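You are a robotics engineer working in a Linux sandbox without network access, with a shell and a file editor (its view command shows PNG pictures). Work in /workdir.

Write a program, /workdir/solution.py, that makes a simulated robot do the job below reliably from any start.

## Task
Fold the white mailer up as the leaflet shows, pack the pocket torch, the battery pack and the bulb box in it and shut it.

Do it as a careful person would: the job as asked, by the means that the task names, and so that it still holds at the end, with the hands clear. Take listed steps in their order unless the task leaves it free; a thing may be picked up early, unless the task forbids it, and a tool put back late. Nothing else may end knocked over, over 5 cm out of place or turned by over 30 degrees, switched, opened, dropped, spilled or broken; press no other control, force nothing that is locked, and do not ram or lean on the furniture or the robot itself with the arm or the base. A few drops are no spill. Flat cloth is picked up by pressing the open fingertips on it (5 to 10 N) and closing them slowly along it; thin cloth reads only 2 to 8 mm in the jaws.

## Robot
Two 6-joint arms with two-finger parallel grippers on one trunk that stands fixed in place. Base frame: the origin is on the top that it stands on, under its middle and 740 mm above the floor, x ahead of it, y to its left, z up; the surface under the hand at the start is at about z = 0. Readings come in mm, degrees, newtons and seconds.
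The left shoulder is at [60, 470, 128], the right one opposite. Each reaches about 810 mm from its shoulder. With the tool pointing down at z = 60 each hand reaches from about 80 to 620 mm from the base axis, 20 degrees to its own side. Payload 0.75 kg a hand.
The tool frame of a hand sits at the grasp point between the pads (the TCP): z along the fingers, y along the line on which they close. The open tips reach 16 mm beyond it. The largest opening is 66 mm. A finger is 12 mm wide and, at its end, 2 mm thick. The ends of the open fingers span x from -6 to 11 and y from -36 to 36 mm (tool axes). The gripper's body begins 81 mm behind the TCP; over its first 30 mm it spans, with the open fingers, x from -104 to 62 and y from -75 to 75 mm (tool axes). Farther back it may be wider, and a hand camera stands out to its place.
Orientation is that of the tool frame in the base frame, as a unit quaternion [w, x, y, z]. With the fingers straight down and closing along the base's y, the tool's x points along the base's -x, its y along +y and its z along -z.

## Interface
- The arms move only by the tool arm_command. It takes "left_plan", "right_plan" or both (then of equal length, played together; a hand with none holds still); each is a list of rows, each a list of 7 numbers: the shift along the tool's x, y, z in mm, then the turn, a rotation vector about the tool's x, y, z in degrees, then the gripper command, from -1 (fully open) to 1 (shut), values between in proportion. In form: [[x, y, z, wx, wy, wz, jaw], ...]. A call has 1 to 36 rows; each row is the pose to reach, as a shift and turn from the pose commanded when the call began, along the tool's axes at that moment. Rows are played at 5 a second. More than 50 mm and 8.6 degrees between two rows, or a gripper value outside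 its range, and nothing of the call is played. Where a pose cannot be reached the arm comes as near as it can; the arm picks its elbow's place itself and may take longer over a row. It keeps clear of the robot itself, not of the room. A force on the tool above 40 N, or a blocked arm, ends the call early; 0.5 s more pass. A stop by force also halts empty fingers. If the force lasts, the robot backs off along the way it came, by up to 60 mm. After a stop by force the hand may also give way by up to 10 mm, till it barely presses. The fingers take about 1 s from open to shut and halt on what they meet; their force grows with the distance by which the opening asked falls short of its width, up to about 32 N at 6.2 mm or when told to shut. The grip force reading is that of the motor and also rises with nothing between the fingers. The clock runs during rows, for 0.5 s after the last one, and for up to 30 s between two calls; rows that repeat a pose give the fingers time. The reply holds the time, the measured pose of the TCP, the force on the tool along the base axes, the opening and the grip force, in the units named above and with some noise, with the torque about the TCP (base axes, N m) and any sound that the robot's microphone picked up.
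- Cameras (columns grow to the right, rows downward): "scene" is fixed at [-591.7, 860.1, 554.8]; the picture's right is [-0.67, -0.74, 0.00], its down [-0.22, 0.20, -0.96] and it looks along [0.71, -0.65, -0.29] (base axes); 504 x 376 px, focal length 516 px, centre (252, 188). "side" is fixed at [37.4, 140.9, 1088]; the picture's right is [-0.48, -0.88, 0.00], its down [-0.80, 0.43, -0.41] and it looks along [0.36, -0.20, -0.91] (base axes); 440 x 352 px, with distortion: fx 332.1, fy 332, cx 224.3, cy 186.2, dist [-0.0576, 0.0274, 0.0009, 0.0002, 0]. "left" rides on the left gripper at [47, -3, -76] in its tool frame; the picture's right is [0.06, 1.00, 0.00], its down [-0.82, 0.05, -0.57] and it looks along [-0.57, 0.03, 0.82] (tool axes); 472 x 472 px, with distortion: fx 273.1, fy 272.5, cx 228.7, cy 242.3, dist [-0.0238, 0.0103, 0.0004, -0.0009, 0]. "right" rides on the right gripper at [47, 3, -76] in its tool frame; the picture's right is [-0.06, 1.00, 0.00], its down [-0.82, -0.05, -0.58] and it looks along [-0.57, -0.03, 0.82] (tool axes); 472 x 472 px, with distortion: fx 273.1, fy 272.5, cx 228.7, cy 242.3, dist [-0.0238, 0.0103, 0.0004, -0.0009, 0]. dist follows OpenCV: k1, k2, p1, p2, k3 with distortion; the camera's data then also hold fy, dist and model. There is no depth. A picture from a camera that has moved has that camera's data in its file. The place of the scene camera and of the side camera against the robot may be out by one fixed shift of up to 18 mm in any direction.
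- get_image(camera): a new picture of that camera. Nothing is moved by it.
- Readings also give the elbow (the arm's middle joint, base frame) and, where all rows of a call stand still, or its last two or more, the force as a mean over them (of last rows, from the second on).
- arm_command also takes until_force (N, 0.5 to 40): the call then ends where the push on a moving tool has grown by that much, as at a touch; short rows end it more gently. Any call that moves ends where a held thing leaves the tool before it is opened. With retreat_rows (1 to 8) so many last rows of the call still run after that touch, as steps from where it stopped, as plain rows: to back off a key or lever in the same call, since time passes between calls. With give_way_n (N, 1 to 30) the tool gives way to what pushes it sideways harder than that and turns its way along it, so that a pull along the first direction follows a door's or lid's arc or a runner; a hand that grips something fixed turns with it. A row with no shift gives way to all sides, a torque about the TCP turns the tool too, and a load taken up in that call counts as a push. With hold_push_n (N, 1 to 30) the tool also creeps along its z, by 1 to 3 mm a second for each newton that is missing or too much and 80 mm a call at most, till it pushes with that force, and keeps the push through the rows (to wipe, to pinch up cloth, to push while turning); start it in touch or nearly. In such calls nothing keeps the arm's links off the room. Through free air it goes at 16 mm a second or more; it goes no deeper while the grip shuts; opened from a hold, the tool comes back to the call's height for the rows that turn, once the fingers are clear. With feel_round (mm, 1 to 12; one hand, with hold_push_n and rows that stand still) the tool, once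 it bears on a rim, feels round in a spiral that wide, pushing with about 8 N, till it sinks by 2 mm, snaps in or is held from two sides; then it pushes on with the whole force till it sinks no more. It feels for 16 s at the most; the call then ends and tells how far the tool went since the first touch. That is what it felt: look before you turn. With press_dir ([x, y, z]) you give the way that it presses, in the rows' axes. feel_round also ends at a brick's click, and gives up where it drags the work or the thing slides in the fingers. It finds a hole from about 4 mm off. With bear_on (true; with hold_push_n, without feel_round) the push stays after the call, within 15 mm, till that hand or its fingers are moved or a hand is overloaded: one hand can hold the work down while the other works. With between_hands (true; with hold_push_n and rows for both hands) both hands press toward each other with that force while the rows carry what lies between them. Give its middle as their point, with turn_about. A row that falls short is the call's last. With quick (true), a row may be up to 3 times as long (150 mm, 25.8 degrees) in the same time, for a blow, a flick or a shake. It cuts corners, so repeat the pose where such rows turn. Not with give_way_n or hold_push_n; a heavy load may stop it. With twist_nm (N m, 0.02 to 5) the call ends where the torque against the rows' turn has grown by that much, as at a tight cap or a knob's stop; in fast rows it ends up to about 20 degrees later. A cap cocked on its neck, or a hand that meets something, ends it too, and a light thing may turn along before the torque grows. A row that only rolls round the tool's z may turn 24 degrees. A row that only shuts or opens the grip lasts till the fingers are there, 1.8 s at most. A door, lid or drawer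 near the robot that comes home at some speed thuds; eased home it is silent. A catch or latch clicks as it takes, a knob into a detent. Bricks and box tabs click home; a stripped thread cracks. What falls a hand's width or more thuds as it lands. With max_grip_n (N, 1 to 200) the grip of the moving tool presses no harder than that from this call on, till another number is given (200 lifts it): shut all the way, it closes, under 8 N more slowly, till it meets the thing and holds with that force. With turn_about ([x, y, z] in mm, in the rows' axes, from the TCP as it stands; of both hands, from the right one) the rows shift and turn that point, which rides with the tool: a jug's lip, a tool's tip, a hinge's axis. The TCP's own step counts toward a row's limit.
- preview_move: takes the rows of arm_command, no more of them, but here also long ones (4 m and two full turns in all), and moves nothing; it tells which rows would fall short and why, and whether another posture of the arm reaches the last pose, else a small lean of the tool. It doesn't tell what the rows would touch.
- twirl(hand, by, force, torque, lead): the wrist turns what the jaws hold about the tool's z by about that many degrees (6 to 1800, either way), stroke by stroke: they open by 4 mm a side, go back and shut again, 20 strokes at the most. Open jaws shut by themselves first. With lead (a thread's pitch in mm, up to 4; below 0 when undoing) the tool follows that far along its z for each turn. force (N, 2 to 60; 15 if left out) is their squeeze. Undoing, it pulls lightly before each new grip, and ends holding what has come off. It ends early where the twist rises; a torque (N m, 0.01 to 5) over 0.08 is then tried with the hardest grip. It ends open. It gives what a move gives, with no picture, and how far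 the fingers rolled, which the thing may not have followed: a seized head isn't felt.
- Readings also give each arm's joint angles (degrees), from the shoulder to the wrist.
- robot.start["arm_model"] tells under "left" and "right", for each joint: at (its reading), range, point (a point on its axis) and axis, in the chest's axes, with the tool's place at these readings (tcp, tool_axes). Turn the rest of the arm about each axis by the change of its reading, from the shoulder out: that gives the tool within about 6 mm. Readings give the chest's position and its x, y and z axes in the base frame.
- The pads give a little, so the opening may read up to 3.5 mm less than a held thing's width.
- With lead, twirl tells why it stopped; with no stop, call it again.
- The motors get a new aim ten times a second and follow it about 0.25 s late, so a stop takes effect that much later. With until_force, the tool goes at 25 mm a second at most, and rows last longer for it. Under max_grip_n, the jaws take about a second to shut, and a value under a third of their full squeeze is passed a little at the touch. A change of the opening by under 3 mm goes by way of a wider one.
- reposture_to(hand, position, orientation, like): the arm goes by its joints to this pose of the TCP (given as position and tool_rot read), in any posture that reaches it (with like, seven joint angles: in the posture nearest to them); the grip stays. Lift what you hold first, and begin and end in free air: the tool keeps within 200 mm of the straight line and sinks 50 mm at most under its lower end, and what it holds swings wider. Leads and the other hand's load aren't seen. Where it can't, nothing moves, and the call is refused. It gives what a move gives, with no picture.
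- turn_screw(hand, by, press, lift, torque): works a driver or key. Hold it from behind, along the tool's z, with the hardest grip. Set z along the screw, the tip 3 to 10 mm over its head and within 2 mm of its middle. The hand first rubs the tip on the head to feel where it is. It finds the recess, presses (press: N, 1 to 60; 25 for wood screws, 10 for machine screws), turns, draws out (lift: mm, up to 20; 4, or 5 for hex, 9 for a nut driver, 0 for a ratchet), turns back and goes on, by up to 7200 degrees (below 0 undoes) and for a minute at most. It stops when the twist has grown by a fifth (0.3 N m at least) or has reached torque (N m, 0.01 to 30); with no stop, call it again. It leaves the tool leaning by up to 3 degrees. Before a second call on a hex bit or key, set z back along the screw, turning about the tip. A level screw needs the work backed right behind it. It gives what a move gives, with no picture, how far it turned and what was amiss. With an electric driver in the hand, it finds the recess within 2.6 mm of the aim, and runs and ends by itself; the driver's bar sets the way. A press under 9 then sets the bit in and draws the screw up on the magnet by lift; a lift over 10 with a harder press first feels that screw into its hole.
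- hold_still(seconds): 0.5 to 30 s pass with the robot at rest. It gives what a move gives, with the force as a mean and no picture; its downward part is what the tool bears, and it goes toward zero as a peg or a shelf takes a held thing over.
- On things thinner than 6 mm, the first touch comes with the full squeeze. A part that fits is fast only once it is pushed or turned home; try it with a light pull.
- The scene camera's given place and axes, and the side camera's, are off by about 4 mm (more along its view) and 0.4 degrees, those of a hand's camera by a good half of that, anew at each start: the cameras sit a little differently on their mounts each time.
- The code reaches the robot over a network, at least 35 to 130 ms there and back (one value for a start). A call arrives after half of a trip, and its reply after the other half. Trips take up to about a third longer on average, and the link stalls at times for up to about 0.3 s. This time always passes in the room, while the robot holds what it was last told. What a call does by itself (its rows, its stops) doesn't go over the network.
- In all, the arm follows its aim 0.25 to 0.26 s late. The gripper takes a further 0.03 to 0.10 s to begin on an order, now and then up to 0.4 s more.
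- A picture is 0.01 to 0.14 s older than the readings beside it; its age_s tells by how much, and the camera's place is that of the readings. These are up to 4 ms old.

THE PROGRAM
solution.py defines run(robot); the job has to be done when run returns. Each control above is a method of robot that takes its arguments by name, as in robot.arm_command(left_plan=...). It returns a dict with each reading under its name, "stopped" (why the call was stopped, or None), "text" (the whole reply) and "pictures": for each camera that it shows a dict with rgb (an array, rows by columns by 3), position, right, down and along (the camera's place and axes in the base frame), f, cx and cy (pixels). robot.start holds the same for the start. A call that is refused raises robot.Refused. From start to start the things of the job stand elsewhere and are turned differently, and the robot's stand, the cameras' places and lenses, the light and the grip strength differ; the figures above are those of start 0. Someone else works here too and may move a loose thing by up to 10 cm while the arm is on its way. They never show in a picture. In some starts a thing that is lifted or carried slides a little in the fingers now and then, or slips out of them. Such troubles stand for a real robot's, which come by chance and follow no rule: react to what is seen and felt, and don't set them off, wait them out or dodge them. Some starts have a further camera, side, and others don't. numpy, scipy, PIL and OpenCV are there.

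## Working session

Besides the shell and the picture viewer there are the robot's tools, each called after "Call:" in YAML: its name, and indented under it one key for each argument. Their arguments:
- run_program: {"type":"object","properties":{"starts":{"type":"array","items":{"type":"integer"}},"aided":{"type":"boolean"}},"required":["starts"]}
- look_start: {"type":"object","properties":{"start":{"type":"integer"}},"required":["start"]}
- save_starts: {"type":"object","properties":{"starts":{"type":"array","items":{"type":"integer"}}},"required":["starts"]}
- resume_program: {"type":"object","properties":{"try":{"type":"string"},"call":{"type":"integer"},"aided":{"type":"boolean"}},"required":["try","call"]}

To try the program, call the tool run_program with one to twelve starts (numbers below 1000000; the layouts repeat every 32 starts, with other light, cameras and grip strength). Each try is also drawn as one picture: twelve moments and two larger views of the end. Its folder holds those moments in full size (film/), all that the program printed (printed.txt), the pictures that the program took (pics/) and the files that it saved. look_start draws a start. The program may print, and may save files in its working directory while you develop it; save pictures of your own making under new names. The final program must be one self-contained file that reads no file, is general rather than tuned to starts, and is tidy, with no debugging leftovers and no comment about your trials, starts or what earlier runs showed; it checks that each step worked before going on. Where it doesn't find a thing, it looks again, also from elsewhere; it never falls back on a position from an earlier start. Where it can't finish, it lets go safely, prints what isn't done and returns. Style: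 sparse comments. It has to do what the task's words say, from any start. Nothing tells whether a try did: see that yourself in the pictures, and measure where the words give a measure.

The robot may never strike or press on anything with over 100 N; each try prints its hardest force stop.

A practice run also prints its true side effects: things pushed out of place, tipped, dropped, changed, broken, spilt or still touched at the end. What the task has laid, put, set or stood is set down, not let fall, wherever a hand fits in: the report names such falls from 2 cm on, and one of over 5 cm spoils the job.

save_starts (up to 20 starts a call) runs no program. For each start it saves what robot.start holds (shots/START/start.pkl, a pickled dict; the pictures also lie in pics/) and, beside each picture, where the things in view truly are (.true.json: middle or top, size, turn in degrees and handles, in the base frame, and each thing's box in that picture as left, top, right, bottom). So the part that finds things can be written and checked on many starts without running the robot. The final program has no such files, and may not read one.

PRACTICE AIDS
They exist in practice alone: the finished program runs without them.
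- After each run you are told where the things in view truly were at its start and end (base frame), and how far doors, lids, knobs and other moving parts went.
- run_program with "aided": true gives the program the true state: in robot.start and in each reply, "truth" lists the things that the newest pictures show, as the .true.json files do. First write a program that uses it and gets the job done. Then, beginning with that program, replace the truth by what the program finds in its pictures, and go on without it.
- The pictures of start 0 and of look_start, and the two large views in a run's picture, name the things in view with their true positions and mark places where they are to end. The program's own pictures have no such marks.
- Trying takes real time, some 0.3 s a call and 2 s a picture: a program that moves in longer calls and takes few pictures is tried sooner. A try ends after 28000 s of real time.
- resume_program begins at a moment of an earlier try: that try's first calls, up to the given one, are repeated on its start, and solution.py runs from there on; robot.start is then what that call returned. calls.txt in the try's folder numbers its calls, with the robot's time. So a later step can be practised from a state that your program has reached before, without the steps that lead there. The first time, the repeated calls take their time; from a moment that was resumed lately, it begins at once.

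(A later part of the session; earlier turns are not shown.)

```bash
cd /workdir; cat src/d_arm.py
```

```text
# ---------------------------------------------------------------- arms

JOINTS = [0, 1, 3, 4, 5, 6]
UPPER_ARM, FOREARM, HAND = np.array([59.55, 0, 300]), 300, 199.7
JOINT_DRAG = np.array([.33, .57, .42, .18, .1, .3])      # degrees that a joint trails its command
JOINT_GIVE = np.array([0, .152, .147, .9, .45, 0])       # degrees a N m
BODY = np.array([[0, -48, -103, 27], [0, 0, -108, 30], [0, 48, -103, 27], [-42, 0, -110, 26], [-78, 0, -108, 27],
                 [48, 0, -82, 15], [0, 0, -155, 35], [0, 0, -200, 40]], float)
WALL = -600
FINGER = np.array([[4, 1, 11, 6], [3, 3, -2, 11], [1, 6, -22, 18], [0, 8, -52, 26]], float)


class Arm:
    """Joint angles are as read; adding offset to them gives the true posture."""

    def __init__(self, start, name):
        model = start['arm_model'][name]
        self.name, self.limits = name, np.array(model['range'])[JOINTS]
        self.root, self.sense = model['point'][1] + np.round(start['chest position']), np.sign(model['axis'][0][2])
        self.offset, self.bias, self.way = np.zeros((3, 6))
        self.mount = self.given_mount = inv(read_pose(start, name)) @ camera_pose(start['pictures'][name])
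        self.tints = View(start['pictures'][name], np.eye(4)).tint + np.array([-.07, .07])
        self.read(start)
        self.want, self.sent, self.opening, self.press = self.q, None, 66, 0
        self.holds, self.load, self.lean = None, np.zeros((0, 4)), 0

    def links(self, q):
        A = rot(EZ * self.sense * q[0])
        B, C = A @ rot(EY * q[1]), A @ rot(EY * (q[1] + q[2]))
        D = C @ rot(EZ * self.sense * q[3])
        R = D @ rot(EY * q[4]) @ rot(EZ * self.sense * q[5])
        elbow = self.root + B @ UPPER_ARM
        wrist = elbow + C[:, 2] * FOREARM
        turn_axes = [self.sense * EZ, A[:, 1], A[:, 1], self.sense * C[:, 2], D[:, 1], self.sense * R[:, 2]]
        return pose(R, wrist + R[:, 2] * HAND), elbow, wrist, turn_axes

    def true_pose(self, q):
        return self.links(q + self.offset)[0]

    def postures(self, T):
        """Both wrist postures for a pose, and how much the arm falls short of it."""
        w = T[:3, 3] - T[:3, 2] * HAND - self.root
        d, u, lean = norm(w), norm(UPPER_ARM), deg(np.arctan2(UPPER_ARM[0], UPPER_ARM[2]))
        turn = deg(np.arctan2(w[1], w[0]))
        bend = deg(np.arccos(np.clip((d * d - u * u - FOREARM ** 2) / (2 * u * FOREARM), -1, 1)))
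        lift = deg(np.arccos(w[2] / d) - np.arctan2(FOREARM * sin(bend), u + FOREARM * cos(bend))) - lean
        W = (rot(EZ * turn) @ rot(EY * (lift + bend + lean))).T @ T[:3, :3]
        a, b, c = deg([np.arctan2(W[1, 2], W[0, 2]), np.arccos(np.clip(W[2, 2], -1, 1)), np.arctan2(W[2, 1], -W[2, 0])])
        s = self.sense
        return [np.array([s * turn, lift, bend + lean, wrap(s * a + k), b * cos(k), wrap(s * c + k)])
                for k in (0, 180)], d - u - FOREARM + 8

    def as_read(self, T, near):
        return min(self.postures(T)[0], key=lambda q: np.abs(q - near)[3:].sum())

    def heel(self, q):
        """The bend of the upper arm, which swings backward when the hand comes near."""
        return self.root + UPPER_ARM[2] * np.array([sin(q[1]) * cos(q[0]), self.sense * sin(q[1]) * sin(q[0]), cos(q[1])])

    def room(self, q):
        return min(*(q - self.limits[:, 0]), *(self.limits[:, 1] - q), self.heel(q)[1] - WALL - 62)

    def solve(self, T, near):
        q = self.as_read(T, near + self.offset) - self.offset
        if self.postures(T)[1] > 0 or self.room(q) < 2:
            raise Trouble(f'the {self.name} hand cannot reach {np.round(T[:3, 3])}')
        return q

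    def line(self, poses, q, mm, degrees):
        path, A = [q], self.true_pose(q)
        for B in poses:
            n = int(np.ceil(max(1, *np.divide(gap(A, B), (mm, degrees)))))
            for i in range(n):
                path.append(self.solve(blend(A, B, (i + 1) / n), path[-1]))
            A = B

    def read(self, reply):
        self.q = self.as_read(read_pose(reply, self.name), np.array(reply[self.name + '_joint angles'])[JOINTS])
        self.force = np.array(reply.get(self.name + '_mean force', reply[self.name + '_ft_force']))
        self.width = reply[self.name + '_width']

    @property
    def at(self):
        return self.true_pose(self.q)

    @property
    def goal(self):
        return self.true_pose(self.want)

    def command(self, q):
        """The pose to send so that the soft joints come to rest at q, pressing down as told."""
        self.way, self.want = np.clip(self.way + (q - self.want) * 10, -1, 1), q
        T, elbow, wrist, turn_axes = self.links(q)
        pivots = [self.root, self.root, elbow, elbow, wrist, wrist]
        masses = [(1, .3 * self.root + .7 * elbow, .8), (2, elbow + (wrist - elbow) / 3, .32),
                  (3, wrist + (elbow - wrist) / 6, .41), (4, apply(T, [0, 0, -147]), .12), (5, apply(T, [-10, 0, -95]), .7),
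                  (5, apply(T, [4, 0, 16]), -self.press / 9.81)]
        load = [sum(np.cross(c - pivots[i], EZ * 9.81e-3 * m) @ turn_axes[i] for k, c, m in masses if k >= i)
                for i in range(6)]
        return self.links(q + JOINT_GIVE * load + self.bias + JOINT_DRAG * self.way)[0]

    def spheres(self, q, fingers=None):
        """The hand and the forearm as spheres, with 'all' of the fingers, their 'roots' or none of them."""
        T, elbow, wrist, _ = self.links(q + self.offset)
        finger = FINGER[{'all': 0, 'roots': 2, None: 4}[fingers]:] + [0, self.opening / 2, 0, 0]
        hand = np.r_[BODY, finger, finger * [1, -1, 1, 1], self.load[:None if fingers == 'all' else 0]]
        arm = [[*(wrist + (elbow - wrist) * t), 32 + 24 * t] for t in np.linspace(.2, 1, 5)] + [[*self.heel(q), 48]]
        return np.r_[np.c_[apply(T, hand[:, :3]), hand[:, 3]], arm]


class Rig:
    """Moves both arms and keeps them clear of each other and of what stands about."""

    def __init__(self, robot):
        self.robot = robot
        self.arms = self.left, self.right = [Arm(robot.start, name) for name in ('left', 'right')]
        self.M, self.angles, self.doubts, self.clicks = np.eye(4), {}, [], 0
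        self.fixtures = np.array([[0, 0, z, 48 if z < 100 else 35] for z in range(20, 700, 40)]
                                 + [[*a.root[:2], z, r] for a in self.arms for z, r in ((0, 95), (90, 65))], float)

    def other(self, arm):
        return self.right if arm is self.left else self.left

    def call(self, name, **args):
        reply = getattr(self.robot, name)(**args)
        if 'left_position' in reply:
            for arm in self.arms:
                arm.read(reply)
        self.clicks += ''.join(re.findall('heard:.*', reply.get('text', ''))).count('click')
        return reply

    def card(self, *changes, but=(), wary=0):
        """Spheres on the raised parts of the mailer, as it is and with each change of its creases."""
        keep = np.array([name not in but for name in PANELS])[GRID_PANEL]
        P = np.concatenate([folded({**self.angles, **change}, GRID_PANEL[keep], GRID_AT[keep])
                            for change in ({}, *changes, *self.doubts)])
        P = np.unique(np.round(P[P[:, 2] > 8] / 6), axis=0) * 6
        return np.c_[apply(self.M, P), 3 + wary * P[:, 2]]

    def clearance(self, arm, path, around, fingers):
        around, out = np.r_[self.fixtures, around], []
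        for q in path:
            S = arm.spheres(q, fingers)
            low = (S[:, 2] - S[:, 3])[:None if fingers == 'all' else len(BODY)]
            out.append(min(distance(S, around), low.min() - 14, (S[:, 1] - S[:, 3]).min() - WALL))
        return np.array(out)

    def choose(self, arm, options, around=None, fingers=None, limit=60, costs=None):
        """Of the options (lists of poses), the number of the easiest one and its path in the joints."""
        mate, ranked = self.other(arm), []
        around = mate.spheres(mate.q, 'all') if around is None else around
        for k, poses in enumerate(options):
            for q in arm.postures(poses[0])[0]:
                try:
                    path = arm.line(poses, q - arm.offset, 25, 8)
                except Trouble:
                    continue
                cost = (np.abs(path[0] - arm.want).sum() / 60 + max(0, np.abs(np.diff(path, axis=0)).max() - 14)
                        + max(0, 10 - min(map(arm.room, path))) + max(0, 14 - np.abs(path[:, 4]).min()))
                ranked.append((cost + (0 if costs is None else costs[k]), k, path))
        best = (limit, None, None)
        for cost, k, path in sorted(ranked, key=lambda r: r[0]):
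            if cost < best[0]:
                cost += 1.5 * max(0, 20 - self.clearance(arm, path, around, fingers).min())
                best = min(best, (cost, k, path), key=lambda r: r[0])
        if best[1] is None:
            raise Trouble(f'the {arm.name} hand has no way to work at {np.round(options[0][-1][:3, 3])}')
        self.cost = best[0]
        return best[1:]

    def route(self, arm, q, legs):
        """Postures to pass on the way to q, each leg straight in the joints; legs keeps their shortfalls of room."""
        def lifted(near):
            found = [[]]
            for dz, back in itertools.product((50, 110, 180), (0, 80, -80)):
                T = raised(arm.true_pose(near), dz)
                T[:2, 3] += back * unit(arm.root[:2] - T[:2, 3])
                try:
                    found.append([arm.solve(T, near)])
                except Trouble:
                    pass
            return found

        def shortfall(a, b):
            key = a.tobytes() + b.tobytes()
            if key not in legs:
                t = np.linspace(0, 1, int(np.abs(b - a).max() / 6) + 8)
                clear = self.clearance(arm, a + (b - a) * t[:, None], around, 'all')
                allowed = np.minimum(20, np.minimum(max(clear[0] - 3, -30) + 200 * t * (clear[0] < 20),
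                                                    max(clear[-1] - 3, -30) + 200 * (1 - t) * (clear[-1] < 20)))
                legs[key] = max(0, (allowed - clear).max())
            return legs[key]

        mate = self.other(arm)
        best, around = (np.inf, [q]), np.r_[self.card(wary=.06), mate.spheres(mate.q, 'all')]
        for a, b in sorted(itertools.product(lifted(arm.want), lifted(q)), key=lambda ab: len(ab[0] + ab[1])):
            way = [arm.want, *a, *b, q]
            best = min(best, (sum(map(shortfall, way, way[1:])), way[1:]), key=lambda r: r[0])
            if best[0] == 0:
                break
        return best[1]

    def jump(self, arm, q):
        """Goes to a posture by the joints, and tells whether the robot found a way."""
        before, T = (arm.want, arm.way), arm.command(q)
        x, y, z, w = Rotation.from_matrix(T[:3, :3]).as_quat().tolist()
        try:
            reply = self.call('reposture_to', hand=arm.name, position=T[:3, 3].tolist(), orientation=[w, x, y, z],
                              like=np.insert(q, 2, 0).tolist())
        except self.robot.Refused as refusal:
            self.note(f'REFUSED {refusal} {before[0]} {q}')
            arm.want, arm.way = before
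            return False
        arm.sent = T
        self.check(reply)
        return True

    def anchor(self, arm):
        """Makes the commanded pose known again, as rows count from it."""
        if arm.sent is None and not self.jump(arm, arm.q):
            arm.sent = arm.links(arm.q)[0]

    def check(self, reply):
        if reply['stopped'] or 'out of reach' in reply['text'] or 'short by' in reply['text']:
            for arm in self.arms:
                arm.want, arm.sent, arm.press = arm.q, None, 0
            raise Trouble(reply['stopped'] or 'a move fell short')

    def go(self, arm, q, opening=None):
        """Takes the hand through free air to a posture."""
        if opening is not None and opening < arm.opening:
            self.grip(arm, opening)
        legs = {}
        for _ in range(6):
            refused = next((step for step in self.route(arm, q, legs) if not self.jump(arm, step)), None)
            if refused is None:
                break
            legs[arm.want.tobytes() + refused.tobytes()] = 999
        need(refused is None, f'the {arm.name} hand finds no way')
        if opening is not None and opening > arm.opening:
            self.grip(arm, opening)

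    def play(self, arm, path, openings=None, **extras):
        """Takes the arm through the postures, with an opening for each."""
        self.anchor(arm)
        rows, done = [(arm.sent, arm.opening)], 1
        for q, arm.opening in zip(path, openings or [arm.opening] * len(path)):
            A, B = rows[-1][0], arm.command(q)
            n = int(np.ceil(max(1, *np.divide(gap(A, B), (49, 8.4)))))
            rows += [(blend(A, B, (i + 1) / n), arm.opening) for i in range(n)]
        while done < len(rows):
            batch = rows[done:done + 36]
            steps = [(inv(arm.sent) @ T, opening) for T, opening in batch]
            plan = [np.r_[D[:3, 3], rotvec(D[:3, :3]), 1 - w / 33].tolist() for D, w in steps]
            arm.sent = batch[-1][0]
            reply = self.call('arm_command', **{arm.name + '_plan': plan}, **extras)
            slipped = re.search(r'row (\d+).*left the tool', reply['stopped'] or '')
            if slipped and not arm.holds:
                done += max(1, int(slipped[1]) - 1)
                arm.sent = None
                self.anchor(arm)
            else:
                self.check(reply)
                done += 36
        arm.want = path[-1]

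    def move(self, arm, *poses, openings=None, mm=12, degrees=4, rest=0, **extras):
        path, widths = [arm.want], [arm.opening]
        for T, width in zip(poses, openings or widths * len(poses)):
            leg = list(arm.line([T], path[-1], mm, degrees)[1:])
            path, widths = path + leg, widths + list(np.linspace(widths[-1], width, len(leg) + 1)[1:])
        self.play(arm, path[1:] + path[-1:] * rest, widths[1:] + widths[-1:] * rest, **extras)

    def follow(self, arm, poses, **extras):
        """Takes the hand through the poses, one pose a row."""
        self.play(arm, arm.line(poses, arm.want, 999, 999)[1:], **extras)

    def grip(self, arm, opening, **extras):
        self.play(arm, [arm.want], [opening], **extras)

    def bear(self, arm, force):
        arm.press = force
        self.play(arm, [arm.want])

    def lean_on(self, arm, T, force):
        """Feels for the surface near the pose and presses on it; gives how much higher it lies."""
        for dz in (2.5, 1.2, 0, -1.5):
            self.move(arm, raised(T, dz), mm=6)
            if arm.force[2] > 10:
                break
        higher = min(3, (arm.at - T)[2, 3])
        arm.want = arm.solve(raised(T, higher), arm.want)
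        self.bear(arm, force)
        return higher

    def settle(self, arm, tolerance=1.0):
        for _ in range(2):
            if gap(arm.at, arm.goal)[0] < tolerance:
                break
            error = arm.want - arm.q
            big = np.abs(error) > .06
            arm.bias += error * big * np.where(error * arm.way > 0, 1, .5)
            arm.way = np.where(big, np.sign(error), arm.way)
            self.play(arm, [arm.want] * 2)

    def insist(self, arm, T, most=20):
        """Pushes on till the hand is at the pose in spite of what resists it."""
        more = np.zeros(3)
        for _ in range(2):
            more += (T - arm.at)[:3, 3]
            self.move(arm, pose(None, more * min(1, most / norm(more))) @ T, mm=4, rest=1)

    def picture(self, arm):
        cam = self.call('get_image', camera=arm.name)['pictures'][arm.name]
        q = arm.as_read(camera_pose(cam) @ inv(arm.given_mount), arm.q)
        return View(cam, arm.true_pose(q) @ arm.mount, q, arm.tints)
```

```bash
cd /workdir; cat src/e_look.py src/f_hands.py
```

```text
# ---------------------------------------------------------------- finding things

CENTRE = np.array([0, 54, 0])
TABLE_X, TABLE_Y, CELL = np.arange(0, 701, 5), np.arange(-560, 341, 5), 5
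WIDE = (40, 30, 20, 14, 8, 5, 3)
LOOKOUTS = [(380, -370), (420, -130), (330, 140), (230, -420), (520, -380), (200, 150), (480, 130), (250, -150)]


def item_spheres(name, place):
    length, width, _ = ITEMS[name][0]
    return np.c_[apply(place, np.outer(np.linspace(-.5, .5, 4), EX) * (length - width * .6)), np.full(4, width * .62)]


class Eyes(Rig):
    """Keeps track of the mailer, the items and the free part of the table."""

    def __init__(self, robot):
        super().__init__(robot)
        self.items, self.free = {}, np.zeros((len(TABLE_X), len(TABLE_Y)))

    def note(self, what):
        pass

    def nearer(self, point):
        return self.left if point[1] > -30 else self.right

    def bearing(self, arm, point):
        return deg(np.arctan2(*(point - arm.root)[1::-1]))

    def stand(self, arm, poses, costs=None):
        mate = self.other(arm)
        around = np.r_[self.card(wary=.1), mate.spheres(mate.q, 'all')]
        _, path = self.choose(arm, [[T, T] for T in poses], around, 'all', 40, costs)
        self.go(arm, path[0], None if arm.holds else 66)

    def park(self, arm):
        side = np.sign(arm.root[1])
        if side * arm.goal[1, 3] < 350 or arm.goal[2, 3] < 150:
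            self.stand(arm, [tool(aim(-20 * side, 0, roll), [340, 380 * side, 170]) for roll in (0, 90, -90)])

    def gazes(self, arm, point, distance, turn, tilt):
        """Hand poses with the camera on a line to the point."""
        C = back(pose(aim(self.bearing(arm, point) + turn, tilt), point), distance)
        return [C @ pose(rot(EZ * spin)) @ inv(arm.mount) for spin in range(0, 360, 45)]

    def overlook(self, x, y):
        point = np.array([x, y, 0])
        arm = self.nearer(point)
        if not self.other(arm).holds:
            self.park(self.other(arm))
        self.stand(arm, [T for tilt in (10, 22) for T in self.gazes(arm, point, 400, 0, tilt)], np.repeat([0, 3], 8))
        return self.picture(arm)

    def find_mailer(self):
        scene = self.call('get_image', camera='scene')['pictures']['scene']
        turns = range(0, 360, 5)
        score, self.M = View(scene, camera_pose(scene)).locate(self.angles, planar(300, -100, 0), 350, turns)
        for x, y in [np.clip(apply(self.M, CENTRE)[:2], (200, -330), (420, 200))] + LOOKOUTS[:3]:
            score, M = self.overlook(x, y).locate(self.angles, planar(x, y, 0), 250, turns)
            self.note(f'view found {score:.2f}')
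            if score > .45:
                self.M = M
                return
        raise Trouble('the mailer is not in sight')

    def calibration_shots(self, arm):
        target, shots = apply(self.M, CENTRE), []
        toward = arm.root - target
        target += unit(toward * [1, 1, 0]) * np.interp(norm(toward), (320, 420, 520, 650), (-100, 0, 0, 130))
        self.park(self.other(arm))
        for tilt, roll, reach in ((12, 0, 260), (15, 70, 220), (25, 140, 230), (25, -140, 230), (15, -70, 220)):
            turns = [aim(self.bearing(arm, target), tilt + more, roll) for more in (0, 12, -20, -35)]
            try:
                self.stand(arm, [pose(R, target - R @ apply(arm.mount, EZ * (reach + far))) for R in turns for far in (0, 30)])
            except Trouble:
                continue
            view = self.picture(arm)
            fit = max((Fit(view, M, {}, slide=(.01,) * 3, camera=(30, 6), reaches=WIDE + (3,))
                       for M in (self.M, view.locate({}, self.M, 130, range(-24, 25, 6))[1])), key=lambda f: f.score)
            self.note(f'view {fit.matched} {fit.share:.2f}')
            if fit.matched > 90 and fit.share > .6:
                covariance = 4 * fit.covariance[3:, 3:] + np.diag(np.repeat([.4, .1], 3) ** 2)
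                shots.append((arm, view, fit.camera, np.linalg.inv(np.linalg.cholesky(covariance))))
        need(len(shots) > 2, f'the {arm.name} camera does not make out the blank')
        return shots

    def calibrate(self):
        """Learns the joints' and cameras' errors from pictures of the flat blank."""
        shots = self.calibration_shots(self.right) + self.calibration_shots(self.left)
        shifts = [camera_shift([s[1] for s in shots if s[0] is arm], arm.given_mount) for arm in self.arms]
        spread = np.r_[np.tile([1, .6, .6, 2, 1.2, 3, .5, .5, .5, .25, .25, .25], 2), 30, 30, 8]

        def adopt(x):
            v = x * spread
            for arm, shift, own in zip(self.arms, shifts, v[:24].reshape(2, 12)):
                arm.offset, arm.mount = own[:6], pose(None, shift + own[6:9]) @ arm.given_mount @ pose(rot(own[9:]))
            return self.M @ planar(*v[24:])

        def errors(x):
            M = adopt(x)
            return np.concatenate([W @ delta(C, inv(M) @ arm.true_pose(view.posture) @ arm.mount)
                                   for arm, view, C, W in shots] + [x])

        best = least_squares(errors, np.zeros(len(spread)), loss='soft_l1', f_scale=2, max_nfev=20)
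        agreed = best.cost < 7 * len(shots)
        self.M = adopt(best.x * agreed)
        self.note(f'cal {best.cost:.0f} {len(shots)} {self.left.offset} {self.right.offset}')
        need(agreed, 'the pictures of the blank do not agree')

    def chart(self, views):
        """Notes how far each spot of the table is from anything on it, and where the leaflet stands."""
        cells, corner = grid(TABLE_X, TABLE_Y), (TABLE_X[0], TABLE_Y[0])
        blank = cv2.dilate(views[0].shadow(self.M, {}, corner, self.free.shape, CELL), np.ones((7, 7))) > 0
        bare = np.any([v.under((np.abs(v.green) < .09) * (v.robot == 0), cells) for v in views], 0)
        white = np.any([v.under(v.white, cells) > .3 for v in views], 0) & ~bare & ~blank
        self.free = CELL * cv2.distanceTransform(np.pad(bare | blank, 1).astype(np.uint8), cv2.DIST_L2, 5)[1:-1, 1:-1]
        white &= (cells[..., 0] > 380) & (np.abs(cells[..., 1] + 150) < 390)
        white = cv2.morphologyEx(cv2.morphologyEx(white.astype(np.uint8), cv2.MORPH_CLOSE, np.ones((3, 3))),
                                 cv2.MORPH_OPEN, np.ones((11, 11)))
        patch = cv2.connectedComponents(white)[1]
        white = patch == 1 + np.bincount(patch.ravel(), minlength=2)[1:].argmax()
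        foot = [(TABLE_X[column.argmax()], y) for column, y in zip(white.T[::5], TABLE_Y[::5]) if column.any()]
        self.fixtures = np.r_[self.fixtures, np.reshape([(x + 20 + .4 * z, y, z, 20) for x, y in foot
                                                         for z in range(0, 270, 33)], (-1, 4))]
        self.note(f'view leaflet {np.array(foot[::3]).tolist()}')

    def spot(self, name, views, limit=.3):
        """Notes where the views show an item, or forgets its place."""
        near = self.items.pop(name, self.M)
        found = [(misfit + gap(near, P)[0] / 1000, P) for view in views for misfit, P in view.find(name)
                 if misfit < limit and P[1, 3] < TABLE_Y[-1]]
        if found:
            self.items[name] = min(found, key=lambda f: f[0])[1]
        return bool(found)

    def seek(self, name):
        need(name in self.items or any(self.spot(name, [self.overlook(*xy)])
                                       for xy in sorted(LOOKOUTS, key=lambda xy: (xy[1] > 0) != (name == TORCH))),
             f'the {name} is not in sight')
        return self.items[name]

    def take_stock(self):
        self.find_mailer()
        self.calibrate()
        views = [self.overlook(*xy) for xy in LOOKOUTS[2::-1]]
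        self.chart(views)
        for name in ITEMS:
            self.spot(name, views)
            self.note(f'item {name}')

    def adopt(self, fit, names=()):
        if fit.good:
            self.M, self.angles, self.doubts = fit.M, fit.angles, []
        self.note(f'look {fit.matched} {fit.share:.2f} {fit.bare:.2f} ' + ' '.join(f'{n}~{fit.angles[n]:.0f}' for n in names))
        return fit.good

    def look(self, arm):
        fit = Fit(self.picture(arm), self.M, self.angles)
        self.adopt(fit)
        need(not fit.wrong, 'the mailer is not where it was')

    def weigh(self, view, places, guesses, slide, reaches):
        """The best fit from any of the places, trying each guess at each named crease in turn."""
        free = dict.fromkeys(guesses, 8)
        fit = max((Fit(view, M, self.angles, free, slide, reaches=reaches) for M in places), key=lambda f: f.score)
        for name, values in guesses.items():
            others = [Fit(view, fit.M, {**fit.angles, name: a}, free, reaches=(24, 14, 8, 5, 3)) for a in values]
            fit = max([fit] + others, key=lambda f: f.score)
        return fit

    def viewpoint(self, arm, panels, distance, tilts):
        """Takes the hand to where its camera sees most of the mailer and of the named panels."""
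        weight = 1 + 5 * np.isin(EDGE_PANEL, [list(PANELS).index(name) for name in panels])
        point, poses, seen = apply(self.M, (0, 0, 25) if self.angles.get('back') else CENTRE), [], []
        for turn, tilt in itertools.product(range(-90, 91, 30), tilts):
            poses += self.gazes(arm, point, distance, turn, tilt)
            C = inv(self.M) @ poses[-1] @ arm.mount
            i, kind, *_ = in_sight(C[:3, 3], self.angles)
            P = apply(inv(C), folded(self.angles, EDGE_PANEL[i], EDGE_AT[i]))
            seen += [weight[i][(kind != FACE) & (norm(P[:, :2], axis=1) < .6 * P[:, 2])].sum()] * 8
        self.stand(arm, poses, 25 * (1 - np.array(seen) / max(seen)))

    def survey(self, arm, guesses=None, tilts=(12, 27, 42)):
        """Finds the mailer anew, and the angles of the creases that there are guesses for."""
        guesses = guesses or {}
        for distance, span, turn in ((260, 130, 36), (340, 160, 180), (410, 220, 180)):
            self.viewpoint(arm, guesses, distance + 50 * bool(self.doubts), tilts)
            view = self.picture(arm)
            places = self.M, view.locate(self.angles, self.M, span, range(-turn, turn + 1, 6))[1]
            if self.adopt(self.weigh(view, places, guesses, (20, 20, 8), WIDE), guesses):
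                return view
        raise Trouble('the mailer is not made out')


# ---------------------------------------------------------------- holding and moving things

BLANK = KDTree(GRID_AT[:, :2])
RIM_SPOTS = [(0, 245), (190, 0), (-190, 0), *itertools.product((105, -105), (-80, 170))]


def on_flap(name, angles, radius, along, behind=3):
    """A point behind a flap's outer face, in the mailer's frame and clear of the table."""
    a = angles.get(name, 0)
    p = apply(crease(name, angles), [radius * cos(a) + behind * sin(a), along, radius * sin(a) - behind * cos(a)])
    return np.r_[p[:2], max(p[2], 4.5)]


class Hands(Eyes):
    def __init__(self, robot):
        super().__init__(robot)
        self.hands, self.inside = {1: self.left, -1: self.right}, set()

    def hold(self, arm, work, spots, changes, opening=66, force=18):
        """Presses the mailer down with both fingertips, out of the way of the other hand's work.

        A spot is (x, y, the way the hand points over the mailer)."""
        mate = self.other(arm)
        around = np.concatenate([self.card(*changes)] + [mate.spheres(q, 'all') for q in work])
        options = [tool(aim(azimuth, tilt, roll), [x, y, CARD + 5 * sin(tilt) - 1])
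                   for (x, y, azimuth), tilt, roll in itertools.product(spots, (10, 20, 30, 40), (0, 180))]
        k, path = self.choose(arm, [[self.M @ raised(T, 25), self.M @ T] for T in options], around, 'roots')
        self.note(f'work hold {spots[k // 8]} {k % 8 // 2 * 10 + 10} {k % 2 * 180} cost {self.cost:.0f}')
        self.go(arm, path[0], opening)
        self.settle(arm)
        self.look(arm)
        self.lean_on(arm, self.M @ options[k], force)

    def lift_off(self, arm):
        arm.press = 0
        self.move(arm, raised(arm.goal, 25))

    def work(self, arm, plan, variants, opening, moving=(), holder=None, fingers=None, costs=None):
        """Brings the hand to the start of the best variant of a plan, looks, and plans anew from there.

        A holder (spots, changes of the creases) has the other hand press the mailer down first."""
        mate = self.other(arm)
        around = np.r_[self.card(but=moving), mate.spheres(mate.q, 'all')[:0 if holder else None]]
        k, path = self.choose(arm, [plan(v) for v in variants], around, fingers, costs=costs)
        self.note(f'work {np.array(variants[k])} cost {self.cost:.0f}')
        self.go(arm, path[0], opening)
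        if holder:
            self.hold(mate, path, *holder)
        self.settle(arm)
        self.look(arm)
        return plan(variants[k])

    def across(self, name, bent, radius, along, lean, finger, inward=0):
        """Tool pose with a flap between the fingers, leaning along its crease."""
        angles = {**self.angles, **bent}
        P = self.M @ crease(name, angles) @ pose(rot(-EY * angles.get(name, 0)))
        return P @ tool(axes([-cos(lean), -sin(lean), 0], finger * EZ), [radius, along, inward])

    def seize(self, side, wall, goal=None):
        """Holds the mailer by the front or side wall at one end, slides it to any goal, and frees the other hand."""
        def plan(variant):
            T = self.across(name, {name: 90}, 43, along, *variant, inward)
            way = [T] + [blend(self.M, goal, t) @ inv(self.M) @ T for t in np.linspace(.1, 1, 10) if goal is not None]
            return [back(T, 55), *way, back(way[-1], 60)]

        arm = self.hands[side]
        name, along, leans, inward = (('front', 25 * side, (30 * side, 18 * side), 0) if wall == 'front' else
                                      ('outer' + MARK[side], -18 * side, (-30 * side, -15 * side, -42 * side), 3.3))
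        self.release(self.other(arm))
        if arm.holds == name and goal is None:
            return
        self.release(arm)
        self.park(self.other(arm))
        self.survey(arm)
        variants, card = list(itertools.product(leans, (1, -1))), self.card(wary=.04)
        room = [min(distance(np.c_[apply(T, BODY[:, :3]), BODY[:, 3]], card) for T in plan(v)[:2]) for v in variants]
        poses = self.work(arm, plan, variants, 30, PANELS, costs=2 * np.maximum(0, 20 - np.array(room)))
        self.move(arm, *poses[:2], mm=10)
        self.grip(arm, 0, max_grip_n=22)
        arm.holds = name
        self.note(f'seized {arm.width}')
        need(abs(arm.width - 2.3 - 2 * inward) < 1.8 + inward / 2, f'the {arm.name} hand has missed the wall')
        if goal is not None:
            self.move(arm, *poses[2:-1], rest=2)
            self.M = goal
            self.note('carried#')

    def release(self, arm):
        if arm.holds in PANELS:
            arm.holds, arm.press = None, 0
            self.grip(arm, 26, max_grip_n=200)
            self.move(arm, back(arm.goal, 58), mm=20)

    def way_to(self, goal):
        """Places that take the flat blank to the goal: a shift, a turn about its middle and another shift."""
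        low = self.fixtures[self.fixtures[:, 2] <= 20]
        things = np.concatenate([low] + [item_spheres(*item) for item in self.items.items()])
        weight = np.where(np.arange(len(things)) < len(low), 1, .06)
        start, end = (np.r_[apply(M, CENTRE)[:2], yaw_of(M)] for M in (self.M, goal))

        def cost(way):
            knots = np.concatenate([np.linspace(a, b, 1 + int(norm((b - a) / (30, 30, 8))), endpoint=False)
                                    for a, b in zip(way, way[1:])])
            local = np.array([apply(inv(planar(*knot)), things[:, :3]) for knot in knots]) + CENTRE
            crowding = weight * np.maximum(0, 22 + things[:, 3] - BLANK.query(local[..., :2])[0])
            return crowding.max(1).sum() + len(knots) + 6 * np.any(way[1] != start), knots

        short, hubs = wrap(end[2] - start[2]), grid(range(215, 336, 20), range(-200, -59, 20)).reshape(-1, 3)[:, :2]
        hubs = [*hubs] + [start[:2]] * int(norm(hubs - start[:2], axis=1).min() < 25 or abs(short) < 4)
        turns = [short] + [short - 360 * np.sign(short)] * int(abs(short) > 110)
        way = min((np.array([start, [*hub, start[2]], [*hub, start[2] + turn], [*end[:2], start[2] + turn]])
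                   for hub in hubs for turn in turns), key=lambda way: cost(way)[0])
        return np.diff(way, axis=0), [planar(*knot) @ pose(None, -CENTRE) for knot in cost(way)[1]]

    def slide(self, step):
        """Shifts the flat blank under the right fingertips, or turns it about the left ones; the step is x, y, yaw."""
        def moved(t):
            return pose(None, np.r_[step[:2] * t, 0]) @ self.M @ about(CENTRE, EZ * step[2] * t)

        def plan(k):
            spot, tilt, roll = variants[k]
            spot = np.r_[spot, CARD - 1 + 4 * sin(tilt)]
            points = [apply(moved(t), spot + (spot - CENTRE) * t / 60) for t in np.linspace(0, 1, 11)]
            poses = [tool(aim(self.bearing(self.right, p), tilt, roll), p) for p in points]
            return [raised(poses[0], 25), *poses, raised(poses[-1], 25)]

        spots, holder = [CENTRE[:2]], None
        if step[2]:
            toward = self.bearing(self.left, self.M[:3, 3]) - yaw_of(self.M)
            spots = sorted(RIM_SPOTS, key=lambda spot: max(apply(moved(t), [*spot, 0])[1] for t in (0, 1)))[:3]
            holder = [(*CENTRE[:2], toward + more) for more in (0, 30, -30)], [], 0, 16
        variants = list(itertools.product(spots, (0, 15, 30, -20), (0, 90, -90)))
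        poses = self.work(self.right, plan, range(len(variants)), 0, holder=holder, costs=np.arange(len(variants)) // 12 * 4)
        self.move(self.right, poses[0])
        higher = self.lean_on(self.right, poses[1], 10)
        self.move(self.right, *[raised(T, higher) for T in poses[2:-1]], rest=2)
        self.M = moved(1)
        self.note('slid')
        for arm in self.arms[0 if holder else 1:]:
            self.lift_off(arm)

    def holder(self, name):
        return next((arm for arm in self.arms if arm.holds == name), None)

    def pick(self, name, lengthwise=False):
        """Picks an item up from the table, unless it is in a hand already, and gives that hand."""
        def plan(turn, lean):
            T = self.items[name] @ tool(aim(turn + 90 * lengthwise, 0) @ rot(EY * lean), [0, 0, 3.5 - height / 2])
            return [raised(T, 55), T]

        length, width, height = ITEMS[name][0]
        span = length if lengthwise else width
        for _ in range(7):
            if self.holder(name):
                return self.holder(name)
            arm = self.nearer(self.seek(name)[:3, 3])
            mate = self.other(arm)
            self.park(mate)
            turns, leans = (0, 180) * 3, np.repeat((0, 12, 24), 2)
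            k, path = self.choose(arm, list(map(plan, turns, leans)), np.r_[self.card(), mate.spheres(mate.q, 'all')],
                                  'roots', costs=leans)
            arm.lean = leans[k]
            self.go(arm, path[0], 66)
            self.settle(arm)
            if not self.spot(name, [self.picture(arm)]):
                continue
            self.note(f'item {name}')
            poses = min(plan(0, arm.lean), plan(180, arm.lean), key=lambda p: gap(p[0], arm.goal)[1])
            if not alike(poses[0], arm.goal, 14, 14):
                continue
            opening = min(66, span + 24)
            self.move(arm, poses[0], raised(poses[1], 20), openings=[66, opening])
            self.settle(arm)
            self.move(arm, poses[1], mm=5, rest=1)
            self.grip(arm, 0, max_grip_n=22)
            self.note(f'gripped {arm.width}')
            if -5 < arm.width - span < 4:
                arm.holds, arm.load = name, item_spheres(name, inv(poses[1]) @ self.items.pop(name))
            else:
                self.grip(arm, opening, max_grip_n=200)
            self.move(arm, raised(poses[1], 45))
        raise Trouble(f'the {name} cannot be picked up')

    def set_down(self, arm, T, retreat):
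        need(arm.width > 12, f'the {arm.holds} has slipped out')
        self.move(arm, back(T, 12), mm=10)
        self.settle(arm, 2)
        self.move(arm, T, mm=3, rest=2)
        self.note(f'down {arm.width}')
        arm.holds, arm.load = None, arm.load[:0]
        self.grip(arm, min(66, arm.width + 8), max_grip_n=200)
        self.move(arm, back(T, 15), mm=5)
        self.move(arm, back(T, retreat), mm=15)

    def put_aside(self, arm, keep_off):
        """Sets the item in the hand down on the nearest bare spot that is off the given spheres."""
        name, (length, _, height) = arm.holds, ITEMS[arm.holds][0]
        cells = grid(TABLE_X, TABLE_Y)[::3, ::3][self.free[::3, ::3] > length / 2 + 20]
        around = np.concatenate([keep_off] + [item_spheres(*item) + [0, 0, 0, 25] for item in self.items.items()])
        cells = cells[(cdist(cells, around[:, :3]) - around[:, 3]).min(1) > length / 2 + 12]
        cells = cells[np.argsort(norm(cells - arm.goal[:3, 3], axis=1))[:40]]
        need(len(cells), f'there is no room for the {name}')
        options = [tool(aim(self.bearing(arm, cell) + turn, 0) @ rot(EY * arm.lean), cell + 4.5 * EZ)
                   for cell in cells for turn in (0, 90, -90)]
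        k, path = self.choose(arm, [[raised(T, 45), T] for T in options], costs=np.arange(len(options)) / 30)
        self.go(arm, path[0])
        self.settle(arm)
        along = options[k][:3, :3] @ (arm.load[-1] - arm.load[0])[:3]
        self.set_down(arm, options[k], 55)
        self.items[name] = pose(axes(EZ, np.cross(EZ, along)), cells[k // 3] + EZ * height / 2)
        self.note(f'item {name}')

    def recover(self):
        """Lets go of the mailer and takes both hands off it; an item stays in the hand."""
        self.doubts = [{'back': a, 'lid': 0} for a in (45, 70, 90, 110)]
        for arm in self.arms:
            if arm.holds in PANELS or arm.width < 12:
                arm.holds, arm.load = None, arm.load[:0]
            arm.press = 0
            for way in (back(arm.at, 55), raised(arm.at, 55), back(arm.at, 25)):
                try:
                    if not arm.holds:
                        self.grip(arm, min(66, arm.width + 16), max_grip_n=200)
                    if arm.at[2, 3] < 240:
                        self.move(arm, way)
                    break
                except (Trouble, self.robot.Refused):
                    continue
```

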